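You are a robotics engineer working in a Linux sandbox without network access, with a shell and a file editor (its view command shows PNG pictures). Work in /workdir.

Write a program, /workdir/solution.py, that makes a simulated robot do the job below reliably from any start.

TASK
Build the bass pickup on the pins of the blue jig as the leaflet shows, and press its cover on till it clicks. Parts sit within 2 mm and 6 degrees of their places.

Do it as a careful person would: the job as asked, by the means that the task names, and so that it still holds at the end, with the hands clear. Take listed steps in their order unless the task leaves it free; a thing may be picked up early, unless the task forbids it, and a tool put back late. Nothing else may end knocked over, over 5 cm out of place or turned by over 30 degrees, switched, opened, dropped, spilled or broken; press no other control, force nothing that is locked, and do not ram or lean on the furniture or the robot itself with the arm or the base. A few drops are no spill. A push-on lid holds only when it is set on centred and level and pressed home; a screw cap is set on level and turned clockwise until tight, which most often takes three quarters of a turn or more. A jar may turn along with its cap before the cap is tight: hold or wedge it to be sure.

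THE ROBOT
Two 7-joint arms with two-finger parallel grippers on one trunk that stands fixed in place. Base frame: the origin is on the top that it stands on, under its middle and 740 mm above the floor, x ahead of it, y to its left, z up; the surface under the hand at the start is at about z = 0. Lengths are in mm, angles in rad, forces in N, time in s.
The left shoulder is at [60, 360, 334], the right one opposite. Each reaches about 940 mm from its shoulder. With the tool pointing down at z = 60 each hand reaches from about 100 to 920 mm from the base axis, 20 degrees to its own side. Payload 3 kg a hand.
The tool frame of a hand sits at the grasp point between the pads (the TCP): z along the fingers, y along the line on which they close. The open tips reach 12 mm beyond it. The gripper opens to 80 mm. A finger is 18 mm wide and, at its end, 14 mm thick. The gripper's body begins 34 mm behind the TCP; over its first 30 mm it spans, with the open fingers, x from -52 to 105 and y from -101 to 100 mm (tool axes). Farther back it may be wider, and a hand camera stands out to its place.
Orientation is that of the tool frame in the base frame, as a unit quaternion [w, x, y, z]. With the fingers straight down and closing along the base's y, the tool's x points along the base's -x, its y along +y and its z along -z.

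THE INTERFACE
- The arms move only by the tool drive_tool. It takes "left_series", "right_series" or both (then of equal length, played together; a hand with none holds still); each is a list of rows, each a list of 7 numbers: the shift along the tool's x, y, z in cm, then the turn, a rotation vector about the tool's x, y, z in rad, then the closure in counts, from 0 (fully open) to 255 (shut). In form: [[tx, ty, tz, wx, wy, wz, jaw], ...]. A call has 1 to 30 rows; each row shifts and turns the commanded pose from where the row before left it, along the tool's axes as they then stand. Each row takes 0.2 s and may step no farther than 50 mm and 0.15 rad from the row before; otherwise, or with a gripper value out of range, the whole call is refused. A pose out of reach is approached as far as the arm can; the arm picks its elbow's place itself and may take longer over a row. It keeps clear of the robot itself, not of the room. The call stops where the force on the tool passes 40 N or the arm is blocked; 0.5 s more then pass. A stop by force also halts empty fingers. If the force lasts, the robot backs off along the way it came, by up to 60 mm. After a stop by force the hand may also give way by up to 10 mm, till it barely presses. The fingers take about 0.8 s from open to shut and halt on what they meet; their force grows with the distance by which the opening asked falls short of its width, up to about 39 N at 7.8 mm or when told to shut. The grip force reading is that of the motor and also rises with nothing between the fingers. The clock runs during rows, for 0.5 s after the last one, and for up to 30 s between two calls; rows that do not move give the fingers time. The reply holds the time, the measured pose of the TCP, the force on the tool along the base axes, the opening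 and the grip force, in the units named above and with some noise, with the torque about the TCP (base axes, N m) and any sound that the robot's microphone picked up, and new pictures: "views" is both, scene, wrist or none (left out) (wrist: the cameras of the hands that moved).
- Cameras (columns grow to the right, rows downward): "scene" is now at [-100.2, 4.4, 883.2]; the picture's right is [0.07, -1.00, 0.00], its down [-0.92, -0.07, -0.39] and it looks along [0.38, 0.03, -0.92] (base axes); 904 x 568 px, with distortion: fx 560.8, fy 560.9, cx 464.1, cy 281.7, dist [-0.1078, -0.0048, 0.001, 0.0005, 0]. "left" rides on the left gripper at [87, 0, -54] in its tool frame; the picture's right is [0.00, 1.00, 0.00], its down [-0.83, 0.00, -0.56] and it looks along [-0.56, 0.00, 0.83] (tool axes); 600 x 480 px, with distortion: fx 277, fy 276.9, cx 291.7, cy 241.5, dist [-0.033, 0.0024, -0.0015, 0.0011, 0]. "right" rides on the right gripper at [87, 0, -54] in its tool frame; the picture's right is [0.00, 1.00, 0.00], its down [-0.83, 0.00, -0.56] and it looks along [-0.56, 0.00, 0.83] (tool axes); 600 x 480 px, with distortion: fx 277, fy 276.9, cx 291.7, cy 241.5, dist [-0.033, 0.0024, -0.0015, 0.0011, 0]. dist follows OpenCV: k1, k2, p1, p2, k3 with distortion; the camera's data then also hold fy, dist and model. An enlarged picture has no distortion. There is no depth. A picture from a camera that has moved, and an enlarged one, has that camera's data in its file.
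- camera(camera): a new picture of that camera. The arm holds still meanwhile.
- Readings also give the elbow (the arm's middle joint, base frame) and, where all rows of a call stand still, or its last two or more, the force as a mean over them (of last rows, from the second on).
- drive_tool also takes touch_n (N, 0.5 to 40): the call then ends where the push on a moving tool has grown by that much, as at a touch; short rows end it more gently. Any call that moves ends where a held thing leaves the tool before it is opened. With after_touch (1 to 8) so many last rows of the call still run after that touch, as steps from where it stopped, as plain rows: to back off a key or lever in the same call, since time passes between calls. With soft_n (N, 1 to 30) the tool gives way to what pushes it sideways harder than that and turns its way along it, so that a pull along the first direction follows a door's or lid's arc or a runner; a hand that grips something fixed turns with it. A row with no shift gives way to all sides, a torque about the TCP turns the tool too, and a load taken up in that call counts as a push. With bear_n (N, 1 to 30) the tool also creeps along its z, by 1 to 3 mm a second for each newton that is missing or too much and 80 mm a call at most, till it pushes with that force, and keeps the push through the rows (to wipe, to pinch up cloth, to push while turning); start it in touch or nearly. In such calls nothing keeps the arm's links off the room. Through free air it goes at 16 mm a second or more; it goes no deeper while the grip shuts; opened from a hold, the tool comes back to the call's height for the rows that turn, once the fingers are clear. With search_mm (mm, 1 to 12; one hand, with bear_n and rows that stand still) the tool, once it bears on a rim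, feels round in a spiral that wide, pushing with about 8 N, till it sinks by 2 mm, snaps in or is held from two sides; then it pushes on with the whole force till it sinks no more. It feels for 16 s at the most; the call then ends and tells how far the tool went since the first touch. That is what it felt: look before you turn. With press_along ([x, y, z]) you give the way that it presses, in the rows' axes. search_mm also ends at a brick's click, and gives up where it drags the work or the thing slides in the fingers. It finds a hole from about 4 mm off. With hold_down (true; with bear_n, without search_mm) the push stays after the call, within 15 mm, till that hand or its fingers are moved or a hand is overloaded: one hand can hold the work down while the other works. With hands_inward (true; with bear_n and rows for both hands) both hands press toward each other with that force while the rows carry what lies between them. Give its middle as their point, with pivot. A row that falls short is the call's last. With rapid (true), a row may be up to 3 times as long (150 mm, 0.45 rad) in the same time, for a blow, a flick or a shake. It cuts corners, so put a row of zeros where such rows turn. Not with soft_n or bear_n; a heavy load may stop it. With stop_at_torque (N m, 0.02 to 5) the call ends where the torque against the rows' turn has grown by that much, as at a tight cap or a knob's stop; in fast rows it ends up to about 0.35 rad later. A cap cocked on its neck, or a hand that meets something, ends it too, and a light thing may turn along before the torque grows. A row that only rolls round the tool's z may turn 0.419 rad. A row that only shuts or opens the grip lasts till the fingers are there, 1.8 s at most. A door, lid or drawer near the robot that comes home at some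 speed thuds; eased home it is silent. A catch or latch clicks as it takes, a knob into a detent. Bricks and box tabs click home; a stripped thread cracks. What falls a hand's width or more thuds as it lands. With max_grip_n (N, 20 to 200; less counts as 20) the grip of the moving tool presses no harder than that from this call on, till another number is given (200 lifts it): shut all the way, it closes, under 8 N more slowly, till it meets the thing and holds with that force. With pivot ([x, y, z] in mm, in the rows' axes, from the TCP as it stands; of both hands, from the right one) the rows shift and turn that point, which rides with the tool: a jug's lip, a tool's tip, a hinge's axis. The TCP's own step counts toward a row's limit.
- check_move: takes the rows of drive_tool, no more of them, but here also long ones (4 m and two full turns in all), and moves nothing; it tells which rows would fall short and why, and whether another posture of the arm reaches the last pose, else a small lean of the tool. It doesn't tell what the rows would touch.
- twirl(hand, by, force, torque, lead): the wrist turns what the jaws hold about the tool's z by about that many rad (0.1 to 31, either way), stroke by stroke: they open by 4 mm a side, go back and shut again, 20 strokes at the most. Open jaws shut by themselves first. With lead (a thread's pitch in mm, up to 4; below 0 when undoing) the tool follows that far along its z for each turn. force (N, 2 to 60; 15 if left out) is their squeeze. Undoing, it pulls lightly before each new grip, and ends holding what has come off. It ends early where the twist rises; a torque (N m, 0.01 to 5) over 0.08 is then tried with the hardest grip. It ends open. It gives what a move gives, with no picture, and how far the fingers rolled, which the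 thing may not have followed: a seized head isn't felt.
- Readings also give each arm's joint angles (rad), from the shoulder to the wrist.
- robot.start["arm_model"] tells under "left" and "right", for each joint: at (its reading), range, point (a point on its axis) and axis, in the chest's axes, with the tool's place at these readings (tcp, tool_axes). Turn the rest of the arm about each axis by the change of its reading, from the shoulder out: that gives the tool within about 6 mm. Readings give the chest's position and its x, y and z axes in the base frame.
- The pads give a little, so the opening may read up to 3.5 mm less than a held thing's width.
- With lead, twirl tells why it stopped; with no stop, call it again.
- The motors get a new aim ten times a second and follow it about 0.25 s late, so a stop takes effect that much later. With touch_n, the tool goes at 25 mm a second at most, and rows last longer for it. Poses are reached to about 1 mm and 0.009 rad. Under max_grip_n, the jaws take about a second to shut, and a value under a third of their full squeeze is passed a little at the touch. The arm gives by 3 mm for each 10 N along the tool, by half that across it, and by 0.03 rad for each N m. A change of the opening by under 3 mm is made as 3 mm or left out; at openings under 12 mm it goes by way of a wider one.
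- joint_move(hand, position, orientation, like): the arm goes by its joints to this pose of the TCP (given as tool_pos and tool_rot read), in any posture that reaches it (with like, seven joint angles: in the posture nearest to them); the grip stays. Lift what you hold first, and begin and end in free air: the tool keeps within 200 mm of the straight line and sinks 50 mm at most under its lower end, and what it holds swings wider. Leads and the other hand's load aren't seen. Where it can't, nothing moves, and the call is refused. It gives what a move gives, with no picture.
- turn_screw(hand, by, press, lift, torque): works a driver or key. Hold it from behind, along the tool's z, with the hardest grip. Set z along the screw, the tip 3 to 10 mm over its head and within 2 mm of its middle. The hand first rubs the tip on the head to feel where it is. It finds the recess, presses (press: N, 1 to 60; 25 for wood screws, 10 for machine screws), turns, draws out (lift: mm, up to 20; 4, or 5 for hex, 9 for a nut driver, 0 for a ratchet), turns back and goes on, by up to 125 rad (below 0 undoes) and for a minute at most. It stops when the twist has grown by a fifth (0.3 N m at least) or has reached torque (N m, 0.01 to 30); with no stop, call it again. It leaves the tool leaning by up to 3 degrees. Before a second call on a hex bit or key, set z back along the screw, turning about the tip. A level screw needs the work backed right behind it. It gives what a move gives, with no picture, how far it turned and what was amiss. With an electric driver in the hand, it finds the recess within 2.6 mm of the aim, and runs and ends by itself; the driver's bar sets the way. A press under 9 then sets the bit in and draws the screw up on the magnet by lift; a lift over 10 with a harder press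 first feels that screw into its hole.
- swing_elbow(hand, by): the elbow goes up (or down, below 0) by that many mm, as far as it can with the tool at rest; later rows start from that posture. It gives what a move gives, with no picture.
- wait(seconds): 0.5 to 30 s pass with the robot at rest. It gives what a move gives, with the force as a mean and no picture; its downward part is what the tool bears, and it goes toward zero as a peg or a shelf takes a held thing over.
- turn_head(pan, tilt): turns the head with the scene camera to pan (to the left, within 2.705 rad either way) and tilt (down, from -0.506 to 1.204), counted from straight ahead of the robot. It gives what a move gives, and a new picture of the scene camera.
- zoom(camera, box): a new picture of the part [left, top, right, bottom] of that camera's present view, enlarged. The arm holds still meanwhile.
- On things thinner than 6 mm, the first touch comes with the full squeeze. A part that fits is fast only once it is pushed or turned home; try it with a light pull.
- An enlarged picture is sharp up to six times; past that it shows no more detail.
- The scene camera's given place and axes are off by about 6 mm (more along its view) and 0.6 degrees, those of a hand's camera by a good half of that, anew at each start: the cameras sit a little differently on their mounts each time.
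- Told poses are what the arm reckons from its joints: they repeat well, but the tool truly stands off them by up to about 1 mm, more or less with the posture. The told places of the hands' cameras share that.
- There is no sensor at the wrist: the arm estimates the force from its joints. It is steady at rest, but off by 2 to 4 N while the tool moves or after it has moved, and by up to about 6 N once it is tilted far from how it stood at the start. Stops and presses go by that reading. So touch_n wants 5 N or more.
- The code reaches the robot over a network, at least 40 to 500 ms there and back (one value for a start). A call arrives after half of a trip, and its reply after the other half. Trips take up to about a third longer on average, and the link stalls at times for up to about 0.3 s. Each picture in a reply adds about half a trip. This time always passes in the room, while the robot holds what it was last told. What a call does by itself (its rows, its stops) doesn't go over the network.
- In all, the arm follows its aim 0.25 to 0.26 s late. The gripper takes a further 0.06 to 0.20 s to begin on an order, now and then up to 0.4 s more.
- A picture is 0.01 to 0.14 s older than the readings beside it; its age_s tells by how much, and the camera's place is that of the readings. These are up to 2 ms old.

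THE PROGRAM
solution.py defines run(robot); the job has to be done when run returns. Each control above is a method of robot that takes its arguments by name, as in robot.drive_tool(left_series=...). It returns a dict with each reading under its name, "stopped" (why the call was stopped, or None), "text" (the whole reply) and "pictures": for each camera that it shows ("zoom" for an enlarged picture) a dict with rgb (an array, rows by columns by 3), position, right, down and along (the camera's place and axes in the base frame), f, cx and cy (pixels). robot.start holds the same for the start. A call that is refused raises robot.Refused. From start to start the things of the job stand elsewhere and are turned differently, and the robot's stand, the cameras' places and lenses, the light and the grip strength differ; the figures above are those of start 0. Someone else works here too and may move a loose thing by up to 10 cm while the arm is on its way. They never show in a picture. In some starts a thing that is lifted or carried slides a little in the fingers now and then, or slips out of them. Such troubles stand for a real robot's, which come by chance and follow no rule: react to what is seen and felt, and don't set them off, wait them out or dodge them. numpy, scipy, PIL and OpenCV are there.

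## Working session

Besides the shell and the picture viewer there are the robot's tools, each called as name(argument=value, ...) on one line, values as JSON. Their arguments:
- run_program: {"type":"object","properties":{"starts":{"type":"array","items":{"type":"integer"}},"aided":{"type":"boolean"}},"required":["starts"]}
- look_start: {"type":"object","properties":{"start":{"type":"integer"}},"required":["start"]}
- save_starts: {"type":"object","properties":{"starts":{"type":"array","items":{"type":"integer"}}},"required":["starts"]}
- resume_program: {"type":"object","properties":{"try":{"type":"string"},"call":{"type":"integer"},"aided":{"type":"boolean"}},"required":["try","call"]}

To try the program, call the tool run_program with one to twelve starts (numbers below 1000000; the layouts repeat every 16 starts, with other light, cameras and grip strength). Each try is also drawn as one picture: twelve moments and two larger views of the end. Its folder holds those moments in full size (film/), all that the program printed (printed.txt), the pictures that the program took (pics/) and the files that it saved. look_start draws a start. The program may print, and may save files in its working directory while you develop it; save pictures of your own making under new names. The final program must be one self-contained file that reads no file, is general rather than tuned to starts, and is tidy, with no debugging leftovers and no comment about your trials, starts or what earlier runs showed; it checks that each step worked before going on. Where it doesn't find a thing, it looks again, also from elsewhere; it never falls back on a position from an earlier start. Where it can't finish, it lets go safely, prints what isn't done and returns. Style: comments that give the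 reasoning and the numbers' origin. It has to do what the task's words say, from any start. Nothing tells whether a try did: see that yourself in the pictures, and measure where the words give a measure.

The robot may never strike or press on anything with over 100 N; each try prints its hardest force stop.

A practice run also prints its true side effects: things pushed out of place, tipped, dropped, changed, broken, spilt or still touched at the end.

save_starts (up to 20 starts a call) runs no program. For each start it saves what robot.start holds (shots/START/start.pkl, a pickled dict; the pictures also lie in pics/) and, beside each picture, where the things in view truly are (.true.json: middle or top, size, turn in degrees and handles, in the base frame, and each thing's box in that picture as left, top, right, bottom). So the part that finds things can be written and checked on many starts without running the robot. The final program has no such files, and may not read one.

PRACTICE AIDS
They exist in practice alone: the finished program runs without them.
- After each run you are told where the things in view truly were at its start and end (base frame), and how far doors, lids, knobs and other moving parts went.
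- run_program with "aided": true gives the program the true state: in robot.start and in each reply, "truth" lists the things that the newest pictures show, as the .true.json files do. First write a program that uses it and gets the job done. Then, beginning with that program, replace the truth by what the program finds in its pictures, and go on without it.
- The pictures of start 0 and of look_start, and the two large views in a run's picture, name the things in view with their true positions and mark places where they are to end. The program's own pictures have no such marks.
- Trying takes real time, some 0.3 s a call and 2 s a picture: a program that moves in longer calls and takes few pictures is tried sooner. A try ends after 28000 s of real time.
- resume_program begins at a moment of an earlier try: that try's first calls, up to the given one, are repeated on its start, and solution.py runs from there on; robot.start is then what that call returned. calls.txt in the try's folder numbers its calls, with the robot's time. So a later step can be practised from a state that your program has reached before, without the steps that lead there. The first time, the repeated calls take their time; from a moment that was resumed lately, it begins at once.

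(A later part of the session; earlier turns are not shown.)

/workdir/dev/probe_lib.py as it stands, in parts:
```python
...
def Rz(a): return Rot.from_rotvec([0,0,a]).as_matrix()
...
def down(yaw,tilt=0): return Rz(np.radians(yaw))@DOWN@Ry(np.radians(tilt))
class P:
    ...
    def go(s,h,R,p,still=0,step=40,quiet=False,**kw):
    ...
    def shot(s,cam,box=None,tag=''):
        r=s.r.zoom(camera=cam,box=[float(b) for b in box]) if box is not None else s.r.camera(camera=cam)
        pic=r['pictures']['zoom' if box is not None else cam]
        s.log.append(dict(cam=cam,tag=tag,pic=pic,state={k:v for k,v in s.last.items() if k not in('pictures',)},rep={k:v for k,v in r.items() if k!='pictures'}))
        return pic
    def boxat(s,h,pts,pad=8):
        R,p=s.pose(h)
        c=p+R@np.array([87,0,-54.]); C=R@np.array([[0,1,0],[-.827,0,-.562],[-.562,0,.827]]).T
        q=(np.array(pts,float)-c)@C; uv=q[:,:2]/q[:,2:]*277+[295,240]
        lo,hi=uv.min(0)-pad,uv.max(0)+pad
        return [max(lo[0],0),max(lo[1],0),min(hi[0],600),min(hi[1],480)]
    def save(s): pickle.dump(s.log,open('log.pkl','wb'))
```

run_program(starts=[0], aided=true)

```text
start 0: the program ran to its end; ended at 37 s after 33 calls; force stops 0; side effects: none; picture: runs/004_start0/film.png
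truly, at the start (base frame, mm): brass baseplate middle [264.0, 72.0, 7.0], turned 60.0 degrees; ceramic bar magnet middle [493.0, -178.0, 4.0], turned -86.0 degrees; maple spacer middle [318.0, -162.0, 4.0], turned -101.0 degrees; wound coil middle [197.0, -49.0, 7.0], turned 169.0 degrees; maple spacer middle [438.0, -168.0, 4.0], turned -89.0 degrees; wound coil middle [317.0, 224.0, 7.0], turned -108.0 degrees; steel pole piece middle [236.0, -90.0, 12.0], turned 108.0 degrees; steel pole piece middle [416.0, -55.0, 12.0], turned 31.0 degrees; steel pole piece middle [78.0, -246.0, 12.0], turned -119.0 degrees; steel pole piece middle [432.0, -101.0, 12.0], turned -77.0 degrees; steel pole piece middle [103.0, -172.0, 12.0], turned 13.0 degrees; steel pole piece middle [354.0, -158.0, 12.0], turned -111.0 degrees; steel pole piece middle [294.0, -34.0, 12.0], turned 142.0 degrees; steel pole piece middle [427.0, -274.0, 12.0], turned -46.0 degrees; cream pickup cover middle [430.0, 185.0, 12.0], turned -66.0 degrees; bass pickup leaflet middle [623.0, -24.0, 133.0], turned -88.0 degrees
truly, at the end (base frame, mm): brass baseplate middle [264.0, 72.0, 7.0], turned 60.0 degrees; ceramic bar magnet middle [493.0, -178.0, 4.0], turned -86.0 degrees; maple spacer middle [318.0, -162.0, 4.0], turned -101.0 degrees; wound coil middle [197.0, -49.0, 7.0], turned 169.0 degrees; maple spacer middle [438.0, -168.0, 4.0], turned -89.0 degrees; wound coil middle [317.0, 224.0, 7.0], turned -108.0 degrees; steel pole piece middle [236.0, -90.0, 12.0], turned 108.0 degrees; steel pole piece middle [416.0, -55.0, 12.0], turned 31.0 degrees; steel pole piece middle [78.0, -246.0, 12.0], turned -119.0 degrees; steel pole piece middle [432.0, -101.0, 12.0], turned -77.0 degrees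; steel pole piece middle [103.0, -172.0, 12.0], turned 13.0 degrees; steel pole piece middle [354.0, -158.0, 12.0], turned -111.0 degrees; steel pole piece middle [294.0, -34.0, 12.0], turned 142.0 degrees; steel pole piece middle [427.0, -274.0, 12.0], turned -46.0 degrees; cream pickup cover middle [430.0, 185.0, 12.0], turned -66.0 degrees; pole block middle [249.0, -167.0, 7.0], turned -92.0 degrees
17.6
left_tool_pos: [349.7, 100.3, 200.3]
left_tool_rot: [0.001, -0.001, 1.0, 0.0]
left_force: [0.1, 1.2, 1.5]
left_mean force: [0.04, 1.27, 1.5]
left_ft_torque: [-0.01, -0.08, -0.17]
left_gripper_width: 80.2
left_finger_force: 0.0
left_joint angles: [0.442, -0.264, 0.307, 2.735, 0.127, 0.661, 0.641]
left_elbow: [43.0, 340.1, 660.0]
right_tool_pos: [449.5, -399.5, 279.9]
right_tool_rot: [0.0, -0.001, 1.0, 0.0]
right_force: [2.1, 2.3, 3.0]
right_mean force: [2.13, 2.28, 3.01]
right_ft_torque: [-0.35, 0.24, -0.02]
right_gripper_width: 80.2
right_finger_force: 0.0
right_joint angles: [-0.028, -0.412, -0.073, 2.641, -0.037, 0.913, -0.073]
right_elbow: [9.1, -365.0, 657.1]
left joints allow a turn about the tool's z of: [4.538, -2.094]
chest position: [-0.0, -0.1, 334.0]
chest axes: [[1.0, 0.0, 0.0], [0.0, 1.0, 0.0], [0.0, 0.0, 1.0]]
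head pan, tilt: [0.075, 1.175]
left grip 64 60.0 0.1 [-0.4, 1.1, 1.4] None
left grip 128 39.9 0.0 [-0.4, 1.0, 1.3] None
left grip 192 20.1 0.1 [-0.4, 1.0, 1.3] None
left grip 220 11.0 0.1 [-0.5, 1.0, 1.3] None
left grip 235 6.1 0.0 [-0.5, 1.0, 1.3] None
left grip 255 0.0 30.3 [-0.5, 1.1, 1.3] None
left grip 0 79.8 0.0 [-0.5, 1.1, 1.3] None
left go [264.  72.  80.] err [-0.6 -0.5  0. ] [ 0.17  0.19 -0.02] F [2.1, 1.0, 2.4] w 79.8 0.1 None
{'position': array([189. , 114.3, 133.6]), 'right': array([ 0.5 ,  0.87, -0.  ]), 'down': array([ 0.72, -0.41,  0.56]), 'along': array([ 0.48, -0.28, -0.83]), 'f': 575.7, 'cx': 290.6, 'cy': 244.9, 'age_s': 0.13} (479, 600, 3)
left go [324.62  37.   110.  ] err [-0.12 -0.2   0.4 ] [ 0.17  0.19 -0.02] F [0.3, 1.2, 1.6] w 79.8 0.0 None
{'position': array([249.4,  79.4, 164.2]), 'right': array([0.5 , 0.87, 0.  ]), 'down': array([ 0.72, -0.41,  0.56]), 'along': array([ 0.49, -0.28, -0.83]), 'f': 507.7, 'cx': 294.1, 'cy': 480.5, 'age_s': 0.113} (479, 600, 3)
left go [264.  72.  90.] err [ 0.6 -0.1  0.5] [-0.26 -0.02 -0.16] F [0.5, -0.6, 1.3] w 79.8 0.1 None
{'position': array([221.3,  -3.4, 144.1]), 'right': array([-0.87,  0.5 , -0.  ]), 'down': array([0.41, 0.72, 0.56]), 'along': array([ 0.28,  0.48, -0.83]), 'f': 592.1, 'cx': 290.2, 'cy': 303.3, 'age_s': 0.125} (479, 600, 3)
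left go [254.34  69.41  60.  ] err [ 0.36 -0.21  0.5 ] [ 0.21  0.14 -0.07] F [1.7, 0.9, 0.5] w 79.8 0.1 None
{'position': array([171.6,  46.4, 114.3]), 'right': array([-0.26,  0.97,  0.  ]), 'down': array([0.8 , 0.21, 0.56]), 'along': array([ 0.54,  0.15, -0.83]), 'f': 553.6, 'cx': 322.4, 'cy': 212.5, 'age_s': 0.139} (479, 600, 3)
```

```bash
cd /workdir; head -16 runs/004_start0/printed.txt; ls runs/004_start0 runs/004_start0/pics | grep -v json | tr '\n' ' '; cat > dev/mont.py <<'EOF'
import sys,cv2,numpy as np
def mont(files,out,cols=2,scale=1.0):
    ims=[cv2.imread(f) if isinstance(f,str) else f for f in files]
    H=max(i.shape[0] for i in ims); W=max(i.shape[1] for i in ims)
    ims=[cv2.copyMakeBorder(i,0,H-i.shape[0],0,W-i.shape[1],0) for i in ims]
    while len(ims)%cols: ims.append(np.zeros_like(ims[0]))
    m=np.vstack([np.hstack(ims[i:i+cols]) for i in range(0,len(ims),cols)])
    if scale!=1: m=cv2.resize(m,None,fx=scale,fy=scale,interpolation=cv2.INTER_AREA)
    cv2.imwrite(out,m)
if __name__=='__main__': mont(sys.argv[4:],sys.argv[1],int(sys.argv[2]),float(sys.argv[3]))
EOF
P=runs/004_start0/pics; F=($(ls $P/*.png | tail -8)); python3 dev/mont.py pics/a.png 2 1 ${F[@]:0:4}; python3 dev/mont.py pics/b.png 2 1 ${F[@]:4:4}
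```

```text
right go [ 450. -400.  280.] err [-0.7  0.4 -0.2] [ 0.11 -0.23  0.11] F [2.0, 2.1, 2.6] w 80.2 0.0 None
left go [350. 100. 200.] err [-0.7  0.3  0.5] [ 0.   -0.34  0.23] F [0.4, 0.8, 2.2] w 80.2 0.0 None
left go [350. 100. 200.] err [-0.2  0.5  0.5] [ 0.   -0.11  0.11] F [0.6, 0.5, 1.9] w 80.2 0.1 None
left go [350. 100. 200.] err [-0.2  0.5  0.6] [ 0.   -0.11  0.11] F [0.5, 0.4, 1.9] w 80.2 0.1 None
left go [350. 100. 200.] err [-0.2  0.4  0.6] [ 0.   -0.11  0.11] F [0.5, 0.4, 1.9] w 80.2 0.0 None
left go [350. 100. 200.] err [-0.2  0.4  0.6] [ 0.   -0.11  0.11] F [0.6, 0.4, 1.9] w 80.2 0.1 None
left go [350.3 100.3 200.3] err [-0.5  0.1  0.3] [ 0.   -0.11  0.11] F [0.5, 0.5, 1.9] w 80.2 0.1 None
left go [350.6 100.6 200.6] err [ 0.2 -0.4 -0.2] [ 0.   -0.11  0.11] F [0.5, 0.2, 2.3] w 80.2 0.0 None
left go [350.9 100.9 200.9] err [-0.1 -0.7 -0.4] [ 0.   -0.11  0.11] F [0.5, 0.3, 2.3] w 80.2 0.1 None
left go [351.2 101.2 201.2] err [-0.4 -0.9  0.1] [ 0.   -0.11  0.11] F [0.4, 0.9, 2.5] w 80.2 0.1 None
left go [350.9 100.9 200.9] err [-0.1 -0.6  0.4] [ 0.   -0.11  0.11] F [0.3, 0.9, 2.6] w 80.2 0.1 None
left go [350.6 100.6 200.6] err [ 0.2 -0.2 -0.1] [ 0.   -0.11  0.11] F [0.2, 1.3, 2.6] w 80.2 0.0 None
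left go [350.3 100.3 200.3] err [0.5 0.1 0.2] [ 0.   -0.11  0.11] F [0.1, 1.3, 2.6] w 80.2 0.0 None
left go [350. 100. 200.] err [-0.3  0.3  0.3] [ 0.   -0.11  0.11] F [0.1, 1.2, 1.5] w 80.2 0.0 None
time: 17.6
left_tool_pos: [349.7, 100.3, 200.3]
runs/004_start0: calls.txt film film.png log.pkl pics printed.txt solution.py  runs/004_start0/pics: 000_left.png 000_right.png 000_scene.png 018_left.png 019_zoom.png 020_zoom.png 028_zoom.png 032_zoom.png 034_zoom.png 037_zoom.png 039_zoom.png 
```

View /workdir/pics/a.png

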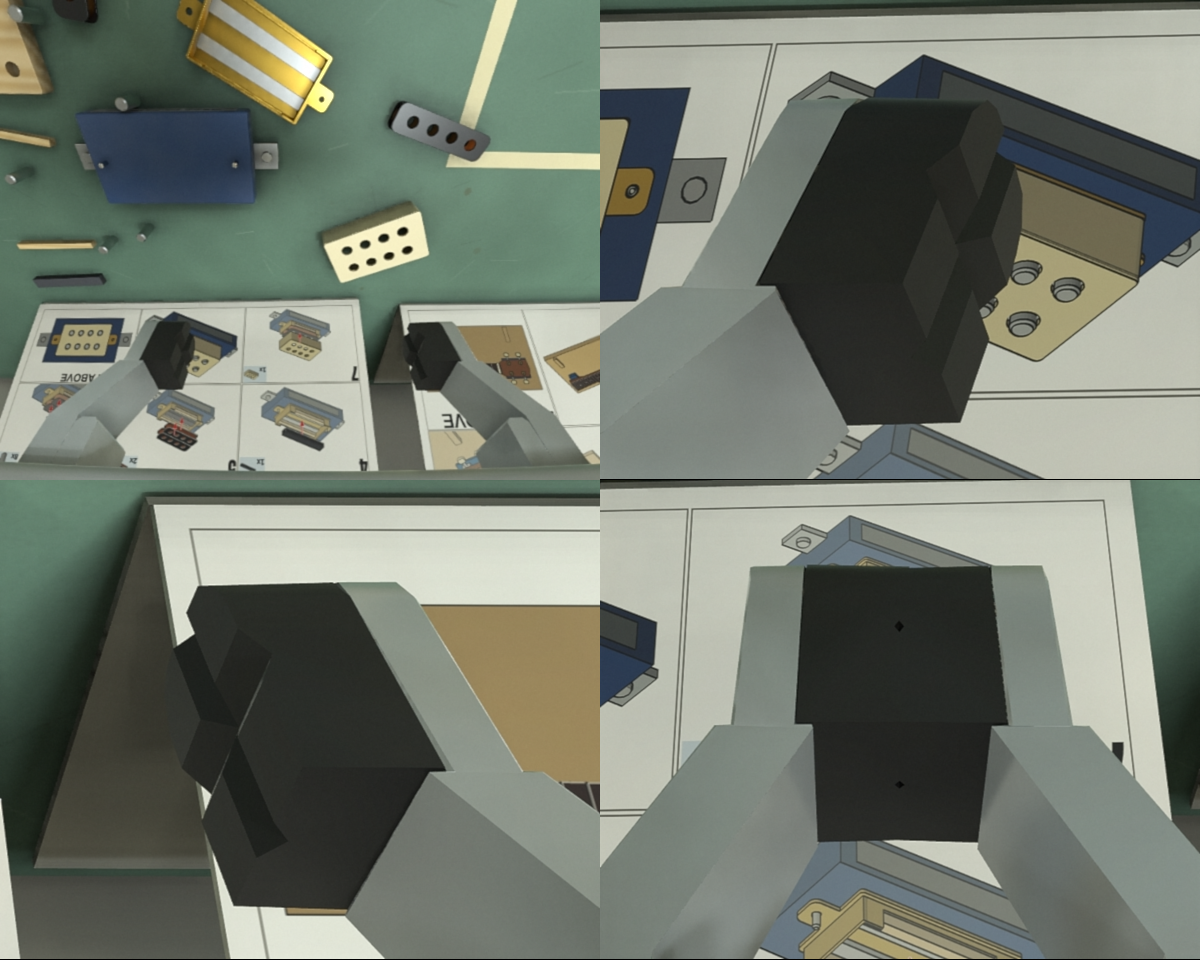

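View /workdir/pics/b.png

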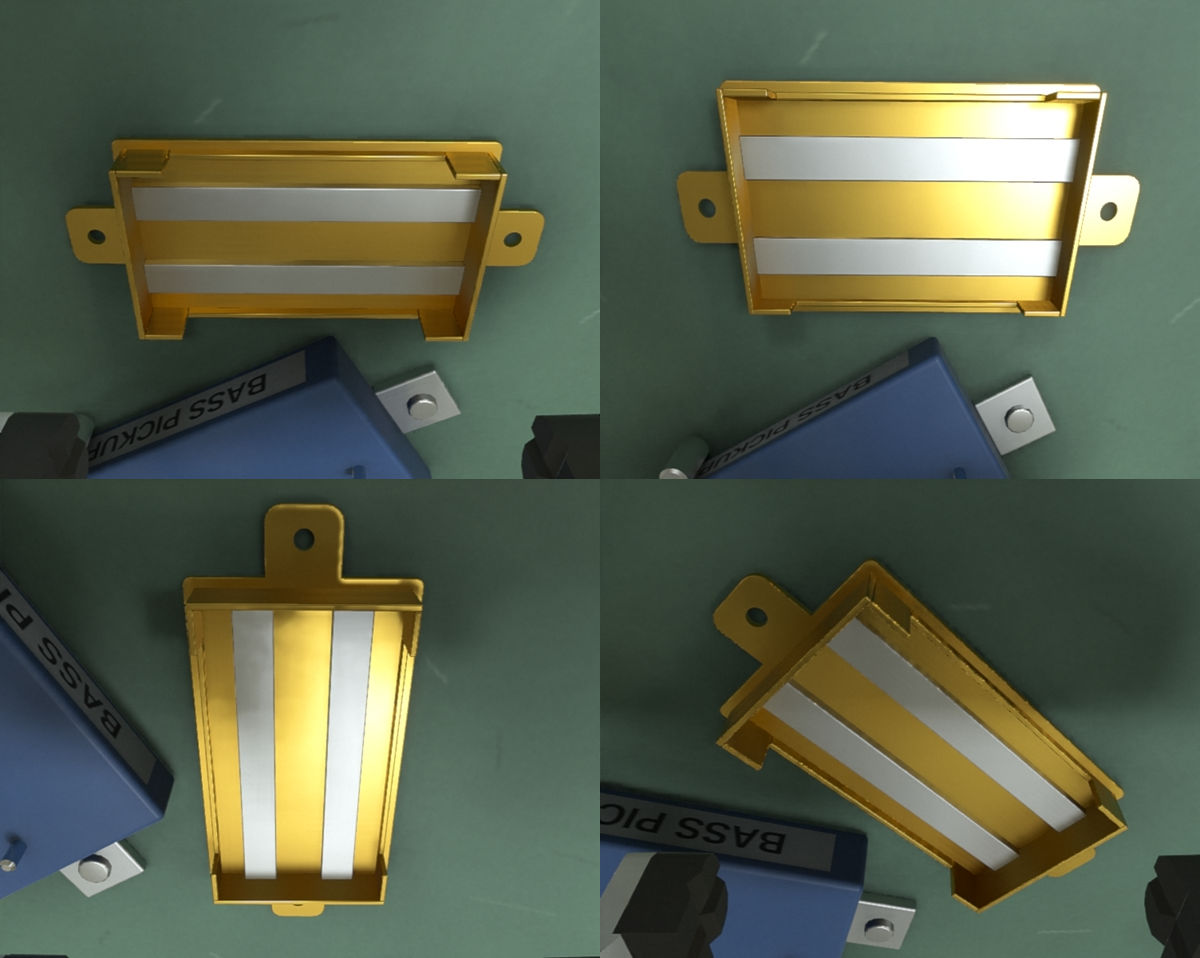

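```bash
cd /workdir; cat >> dev/probe_lib.py <<'EOF'
def corners(c,yaw,L,W,H,z0=0):
    return [np.array([c[0],c[1],0])+Rz(np.radians(yaw))@[a*L/2,b*W/2,z] for a in(-1,1) for b in(-1,1) for z in(z0,H)]
def viewpose(target,yaw,elev,dist,off=0):
    """tool (upright) so that the camera sees target at that elevation and distance"""
    R=down(yaw); e=np.radians(elev)
    cam=np.array(target,float)+dist*(R[:,0]*np.cos(e)+np.array([0,0,np.sin(e)]))+R[:,1]*off
    return R,cam-R@np.array([87,0,-54.])
EOF
cat > dev/t2.py <<'EOF'
def run(robot):
    s=P(robot); h='left'
    s.go('right',down(0),[450,-400,280])
    s.go(h,down(0),[350,100,200])
    def views(name,c,yaw,L,W,H,specs,extra=None):
        for y,e,d in specs:
            R,p=viewpose([c[0],c[1],H/2],y,e,d)
            p[2]=max(p[2],48)
            s.go(h,R,p,still=2,quiet=True)
            s.shot(h,s.boxat(h,corners(c,yaw,L,W,H),6),name)
            if extra: extra(y,e,d)
    b=np.array([264,72,0.]); ax=Rz(np.radians(60))
    def ex(y,e,d):
        for sx in (1,-1):
            s.shot(h,s.boxat(h,corners(b+ax@[sx*45,0,0],60,36,57,14),3),'baseend')
    views('base',b,60,129,57,14,[(-30,45,140),(-30,88,130),(15,45,140),(60,45,150),(60,88,150),(110,50,140)],ex)
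    views('coil',[317,224],-108,88,24,13,[(-18,42,140),(-18,88,110),(30,50,130),(72,50,130),(72,88,130)])
    views('cover',[430,185],-66,97,57,24,[(24,45,140),(24,88,130),(-20,50,140),(-66,50,140),(-66,88,140)])
    j=np.array([338,-3,0.])
    def ex(y,e,d):
        for sy in (1,-1): s.shot(h,s.boxat(h,corners(j+[0,sy*57,0],0,10,10,30,15),10),'pin')
    views('jig',j,-88,190,84,20,[(0,45,170),(0,88,170),(-45,55,170),(45,55,170),(-88,60,180),(88,60,180)],ex)
    views('pole',[416,-55],0,10,10,24,[(0,42,130),(0,88,110),(-70,50,120)])
    s.go(h,down(0),[350,300,200]); h='right'; s.go(h,down(0),[400,-200,200])
    views('spacer',[318,-162],-101,88,7,8,[(-11,42,140),(-11,88,110),(40,50,130),(79,50,130)])
    views('magnet',[493,-178],-86,88,13,8,[(4,60,140),(4,88,130)])
    views('block',[249,-167],-92,140,70,14,[(0,50,150),(0,88,150),(45,60,150)])
    s.save()
EOF
cat dev/probe_lib.py dev/t2.py > solution.py
```

```text
(no output)
```

run_program(starts=[0])

```text
start 0: the program crashed; ended at 16 s after 22 calls; force stops 0; side effects: none; picture: runs/005_start0/film.png
truly, at the start (base frame, mm): brass baseplate middle [264.0, 72.0, 7.0], turned 60.0 degrees; ceramic bar magnet middle [493.0, -178.0, 4.0], turned -86.0 degrees; maple spacer middle [318.0, -162.0, 4.0], turned -101.0 degrees; wound coil middle [197.0, -49.0, 7.0], turned 169.0 degrees; maple spacer middle [438.0, -168.0, 4.0], turned -89.0 degrees; wound coil middle [317.0, 224.0, 7.0], turned -108.0 degrees; steel pole piece middle [236.0, -90.0, 12.0], turned 108.0 degrees; steel pole piece middle [416.0, -55.0, 12.0], turned 31.0 degrees; steel pole piece middle [78.0, -246.0, 12.0], turned -119.0 degrees; steel pole piece middle [432.0, -101.0, 12.0], turned -77.0 degrees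; steel pole piece middle [103.0, -172.0, 12.0], turned 13.0 degrees; steel pole piece middle [354.0, -158.0, 12.0], turned -111.0 degrees; steel pole piece middle [294.0, -34.0, 12.0], turned 142.0 degrees; steel pole piece middle [427.0, -274.0, 12.0], turned -46.0 degrees; cream pickup cover middle [430.0, 185.0, 12.0], turned -66.0 degrees; bass pickup leaflet middle [623.0, -24.0, 133.0], turned -88.0 degrees
truly, at the end (base frame, mm): brass baseplate middle [264.0, 72.0, 7.0], turned 60.0 degrees; ceramic bar magnet middle [493.0, -178.0, 4.0], turned -86.0 degrees; maple spacer middle [318.0, -162.0, 4.0], turned -101.0 degrees; wound coil middle [197.0, -49.0, 7.0], turned 169.0 degrees; maple spacer middle [438.0, -168.0, 4.0], turned -89.0 degrees; steel pole piece middle [236.0, -90.0, 12.0], turned 108.0 degrees; steel pole piece middle [416.0, -55.0, 12.0], turned 31.0 degrees; steel pole piece middle [78.0, -246.0, 12.0], turned -119.0 degrees; steel pole piece middle [432.0, -101.0, 12.0], turned -77.0 degrees; steel pole piece middle [103.0, -172.0, 12.0], turned 13.0 degrees; steel pole piece middle [354.0, -158.0, 12.0], turned -111.0 degrees; steel pole piece middle [294.0, -34.0, 12.0], turned 142.0 degrees; steel pole piece middle [427.0, -274.0, 12.0], turned -46.0 degrees; cream pickup cover middle [430.0, 185.0, 12.0], turned -66.0 degrees; pole block middle [249.0, -167.0, 7.0], turned -92.0 degrees; bass pickup leaflet middle [623.0, -24.0, 133.0], turned -88.0 degrees
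right go [ 450. -400.  280.] err [-0.4 -0.2 -0.1] [ 0.11 -0.23  0.11] F [1.8, 2.2, 2.9] w 80.2 0.0 None
left go [350. 100. 200.] err [-0.4 -0.2  0.6] [ 0.   -0.34  0.23] F [0.5, 0.5, 1.7] w 80.2 0.0 None
Traceback (most recent call last):
  File "solution.py", line 75, in run
    views('base',b,60,129,57,14,[(-30,45,140),(-30,88,130),(15,45,140),(60,45,150),(60,88,150),(110,50,140)],ex)
    ~~~~~^^^^^^^^^^^^^^^^^^^^^^^^^^^^^^^^^^^^^^^^^^^^^^^^^^^^^^^^^^^^^^^^^^^^^^^^^^^^^^^^^^^^^^^^^^^^^^^^^^^^^^^
  File "solution.py", line 70, in views
    if extra: extra(y,e,d)
              ~~~~~^^^^^^^
  File "solution.py", line 74, in ex
    s.shot(h,s.boxat(h,corners(b+ax@[sx*45,0,0],60,36,57,14),3),'baseend')
    ~~~~~~^^^^^^^^^^^^^^^^^^^^^^^^^^^^^^^^^^^^^^^^^^^^^^^^^^^^^^^^^^^^^^^^
  File "solution.py", line 42, in shot
    r=s.r.zoom(camera=cam,box=[float(b) for b in box]) if box is not None else s.r.camera(camera=cam)
      ~~~~~~~~^^^^^^^^^^^^^^^^^^^^^^^^^^^^^^^^^^^^^^^^
Refused: -4.862009004765753 is not a number from 0 to 480
```

```bash
cd /workdir; python3 - <<'EOF'
s=open('dev/probe_lib.py').read()
s=s.replace("return [max(lo[0],0),max(lo[1],0),min(hi[0],600),min(hi[1],480)]","lo=np.clip(lo,0,[540,430]); hi=np.clip(hi,[60,50],[600,480]); return [lo[0],lo[1],hi[0],hi[1]]")
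open('dev/probe_lib.py','w').write(s)
s=open('dev/t2.py').read()
s=s.replace("(60,88,150)","(60,75,150)").replace("(72,88,130)","(72,75,130)").replace("(-66,88,140)","(-66,75,140)").replace(",88,1",",84,1")
open('dev/t2.py','w').write(s)
EOF
cat dev/probe_lib.py dev/t2.py > solution.py
```

```text
(no output)
```

run_program(starts=[0], aided=true)

```text
start 0: the program ran to its end; ended at 109 s after 96 calls; force stops 0; side effects: none; picture: runs/006_start0/film.png
truly, at the start (base frame, mm): brass baseplate middle [264.0, 72.0, 7.0], turned 60.0 degrees; ceramic bar magnet middle [493.0, -178.0, 4.0], turned -86.0 degrees; maple spacer middle [318.0, -162.0, 4.0], turned -101.0 degrees; wound coil middle [197.0, -49.0, 7.0], turned 169.0 degrees; maple spacer middle [438.0, -168.0, 4.0], turned -89.0 degrees; wound coil middle [317.0, 224.0, 7.0], turned -108.0 degrees; steel pole piece middle [236.0, -90.0, 12.0], turned 108.0 degrees; steel pole piece middle [416.0, -55.0, 12.0], turned 31.0 degrees; steel pole piece middle [78.0, -246.0, 12.0], turned -119.0 degrees; steel pole piece middle [432.0, -101.0, 12.0], turned -77.0 degrees; steel pole piece middle [103.0, -172.0, 12.0], turned 13.0 degrees; steel pole piece middle [354.0, -158.0, 12.0], turned -111.0 degrees; steel pole piece middle [294.0, -34.0, 12.0], turned 142.0 degrees; steel pole piece middle [427.0, -274.0, 12.0], turned -46.0 degrees; cream pickup cover middle [430.0, 185.0, 12.0], turned -66.0 degrees; bass pickup leaflet middle [623.0, -24.0, 133.0], turned -88.0 degrees
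truly, at the end (base frame, mm): brass baseplate middle [264.0, 72.0, 7.0], turned 60.0 degrees; ceramic bar magnet middle [493.0, -178.0, 4.0], turned -86.0 degrees; maple spacer middle [318.0, -162.0, 4.0], turned -101.0 degrees; wound coil middle [197.0, -49.0, 7.0], turned 169.0 degrees; maple spacer middle [438.0, -168.0, 4.0], turned -89.0 degrees; wound coil middle [317.0, 224.0, 7.0], turned -108.0 degrees; steel pole piece middle [236.0, -90.0, 12.0], turned 108.0 degrees; steel pole piece middle [416.0, -55.0, 12.0], turned 31.0 degrees; steel pole piece middle [78.0, -246.0, 12.0], turned -119.0 degrees; steel pole piece middle [432.0, -101.0, 12.0], turned -77.0 degrees; steel pole piece middle [103.0, -172.0, 12.0], turned 13.0 degrees; steel pole piece middle [354.0, -158.0, 12.0], turned -111.0 degrees; steel pole piece middle [294.0, -34.0, 12.0], turned 142.0 degrees; steel pole piece middle [427.0, -274.0, 12.0], turned -46.0 degrees; cream pickup cover middle [430.0, 185.0, 12.0], turned -66.0 degrees; pole block middle [249.0, -167.0, 7.0], turned -92.0 degrees
right go [ 450. -400.  280.] err [ 0.6  0.6 -0.3] [0.   0.   0.11] F [1.1, 1.3, 2.0] w 80.2 0.1 None
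left go [350. 100. 200.] err [-0.5 -0.4 -0.4] [ 0.   -0.23  0.23] F [1.0, 1.3, 2.5] w 80.2 0.0 None
left go [350. 300. 200.] err [ 0.5 -0.1 -1.1] [-0.23  0.    0.11] F [-0.9, 0.8, 1.5] w 80.2 0.1 None
right go [ 400. -200.  200.] err [ 0.8  0.2 -0.3] [-0.23  0.    0.  ] F [1.2, -1.2, 0.7] w 80.2 0.1 None
```

```bash
cd /workdir; python3 - <<'EOF'
import pickle,glob
f=sorted(glob.glob('runs/*/log.pkl'))[-1]
L=pickle.load(open(f,'rb'))
print(f,[(i,l['tag'],round(l['pic']['f']/277,1)) for i,l in enumerate(L)])
print(L[0]['rep'].keys())
EOF
```

```text
runs/006_start0/log.pkl [(0, 'base', 1.8), (1, 'baseend', 4.3), (2, 'baseend', 4.3), (3, 'base', 1.5), (4, 'baseend', 2.7), (5, 'baseend', 2.7), (6, 'base', 2.0), (7, 'baseend', 4.5), (8, 'baseend', 3.1), (9, 'base', 2.2), (10, 'baseend', 5.6), (11, 'baseend', 3.9), (12, 'base', 1.8), (13, 'baseend', 5.4), (14, 'baseend', 3.6), (15, 'base', 2.0), (16, 'baseend', 4.4), (17, 'baseend', 3.1), (18, 'coil', 2.9), (19, 'coil', 1.9), (20, 'coil', 2.8), (21, 'coil', 2.7), (22, 'coil', 2.0), (23, 'cover', 2.3), (24, 'cover', 1.8), (25, 'cover', 2.2), (26, 'cover', 2.4), (27, 'cover', 1.9), (28, 'jig', 1.5), (29, 'pin', 8.9), (30, 'pin', 8.9), (31, 'jig', 1.2), (32, 'pin', 9.9), (33, 'pin', 9.9), (34, 'jig', 1.5), (35, 'pin', 8.0), (36, 'pin', 9.0), (37, 'jig', 1.5), (38, 'pin', 9.0), (39, 'pin', 8.0), (40, 'jig', 1.5), (41, 'pin', 9.6), (42, 'pin', 10.5), (43, 'jig', 1.5), (44, 'pin', 10.5), (45, 'pin', 9.5), (46, 'pole', 7.1), (47, 'pole', 8.9), (48, 'pole', 6.7), (49, 'spacer', 3.1), (50, 'spacer', 2.1), (51, 'spacer', 3.3), (52, 'spacer', 2.7), (53, 'magnet', 3.2), (54, 'magnet', 2.6), (55, 'block', 1.8), (56, 'block', 1.5), (57, 'block', 1.7)]
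dict_keys(['stopped', 'text', '1.84 times; it has an f, cx and cy of its own', 'truth'])
```

```bash
cd /workdir; cat > dev/showlog.py <<'EOF'
import sys,pickle,cv2
sys.path.insert(0,'/workdir/dev')
from mont import mont
L=pickle.load(open(sys.argv[1],'rb'))
ims=[]
for i in sys.argv[4:]:
    im=L[int(i)]['pic']['rgb'][:,:,::-1].copy(); cv2.putText(im,i,(5,20),0,0.7,(0,0,255),2); ims.append(im)
mont(ims,'/workdir/pics/a.png',int(sys.argv[2]),float(sys.argv[3]))
EOF
python3 dev/showlog.py runs/006_start0/log.pkl 3 1 1 7 10 13 16 8; cp pics/a.png pics/b.png;  python3 dev/showlog.py runs/006_start0/log.pkl 3 1 18 19 23 28 29 46 47 49 53
```

```text
(no output)
```

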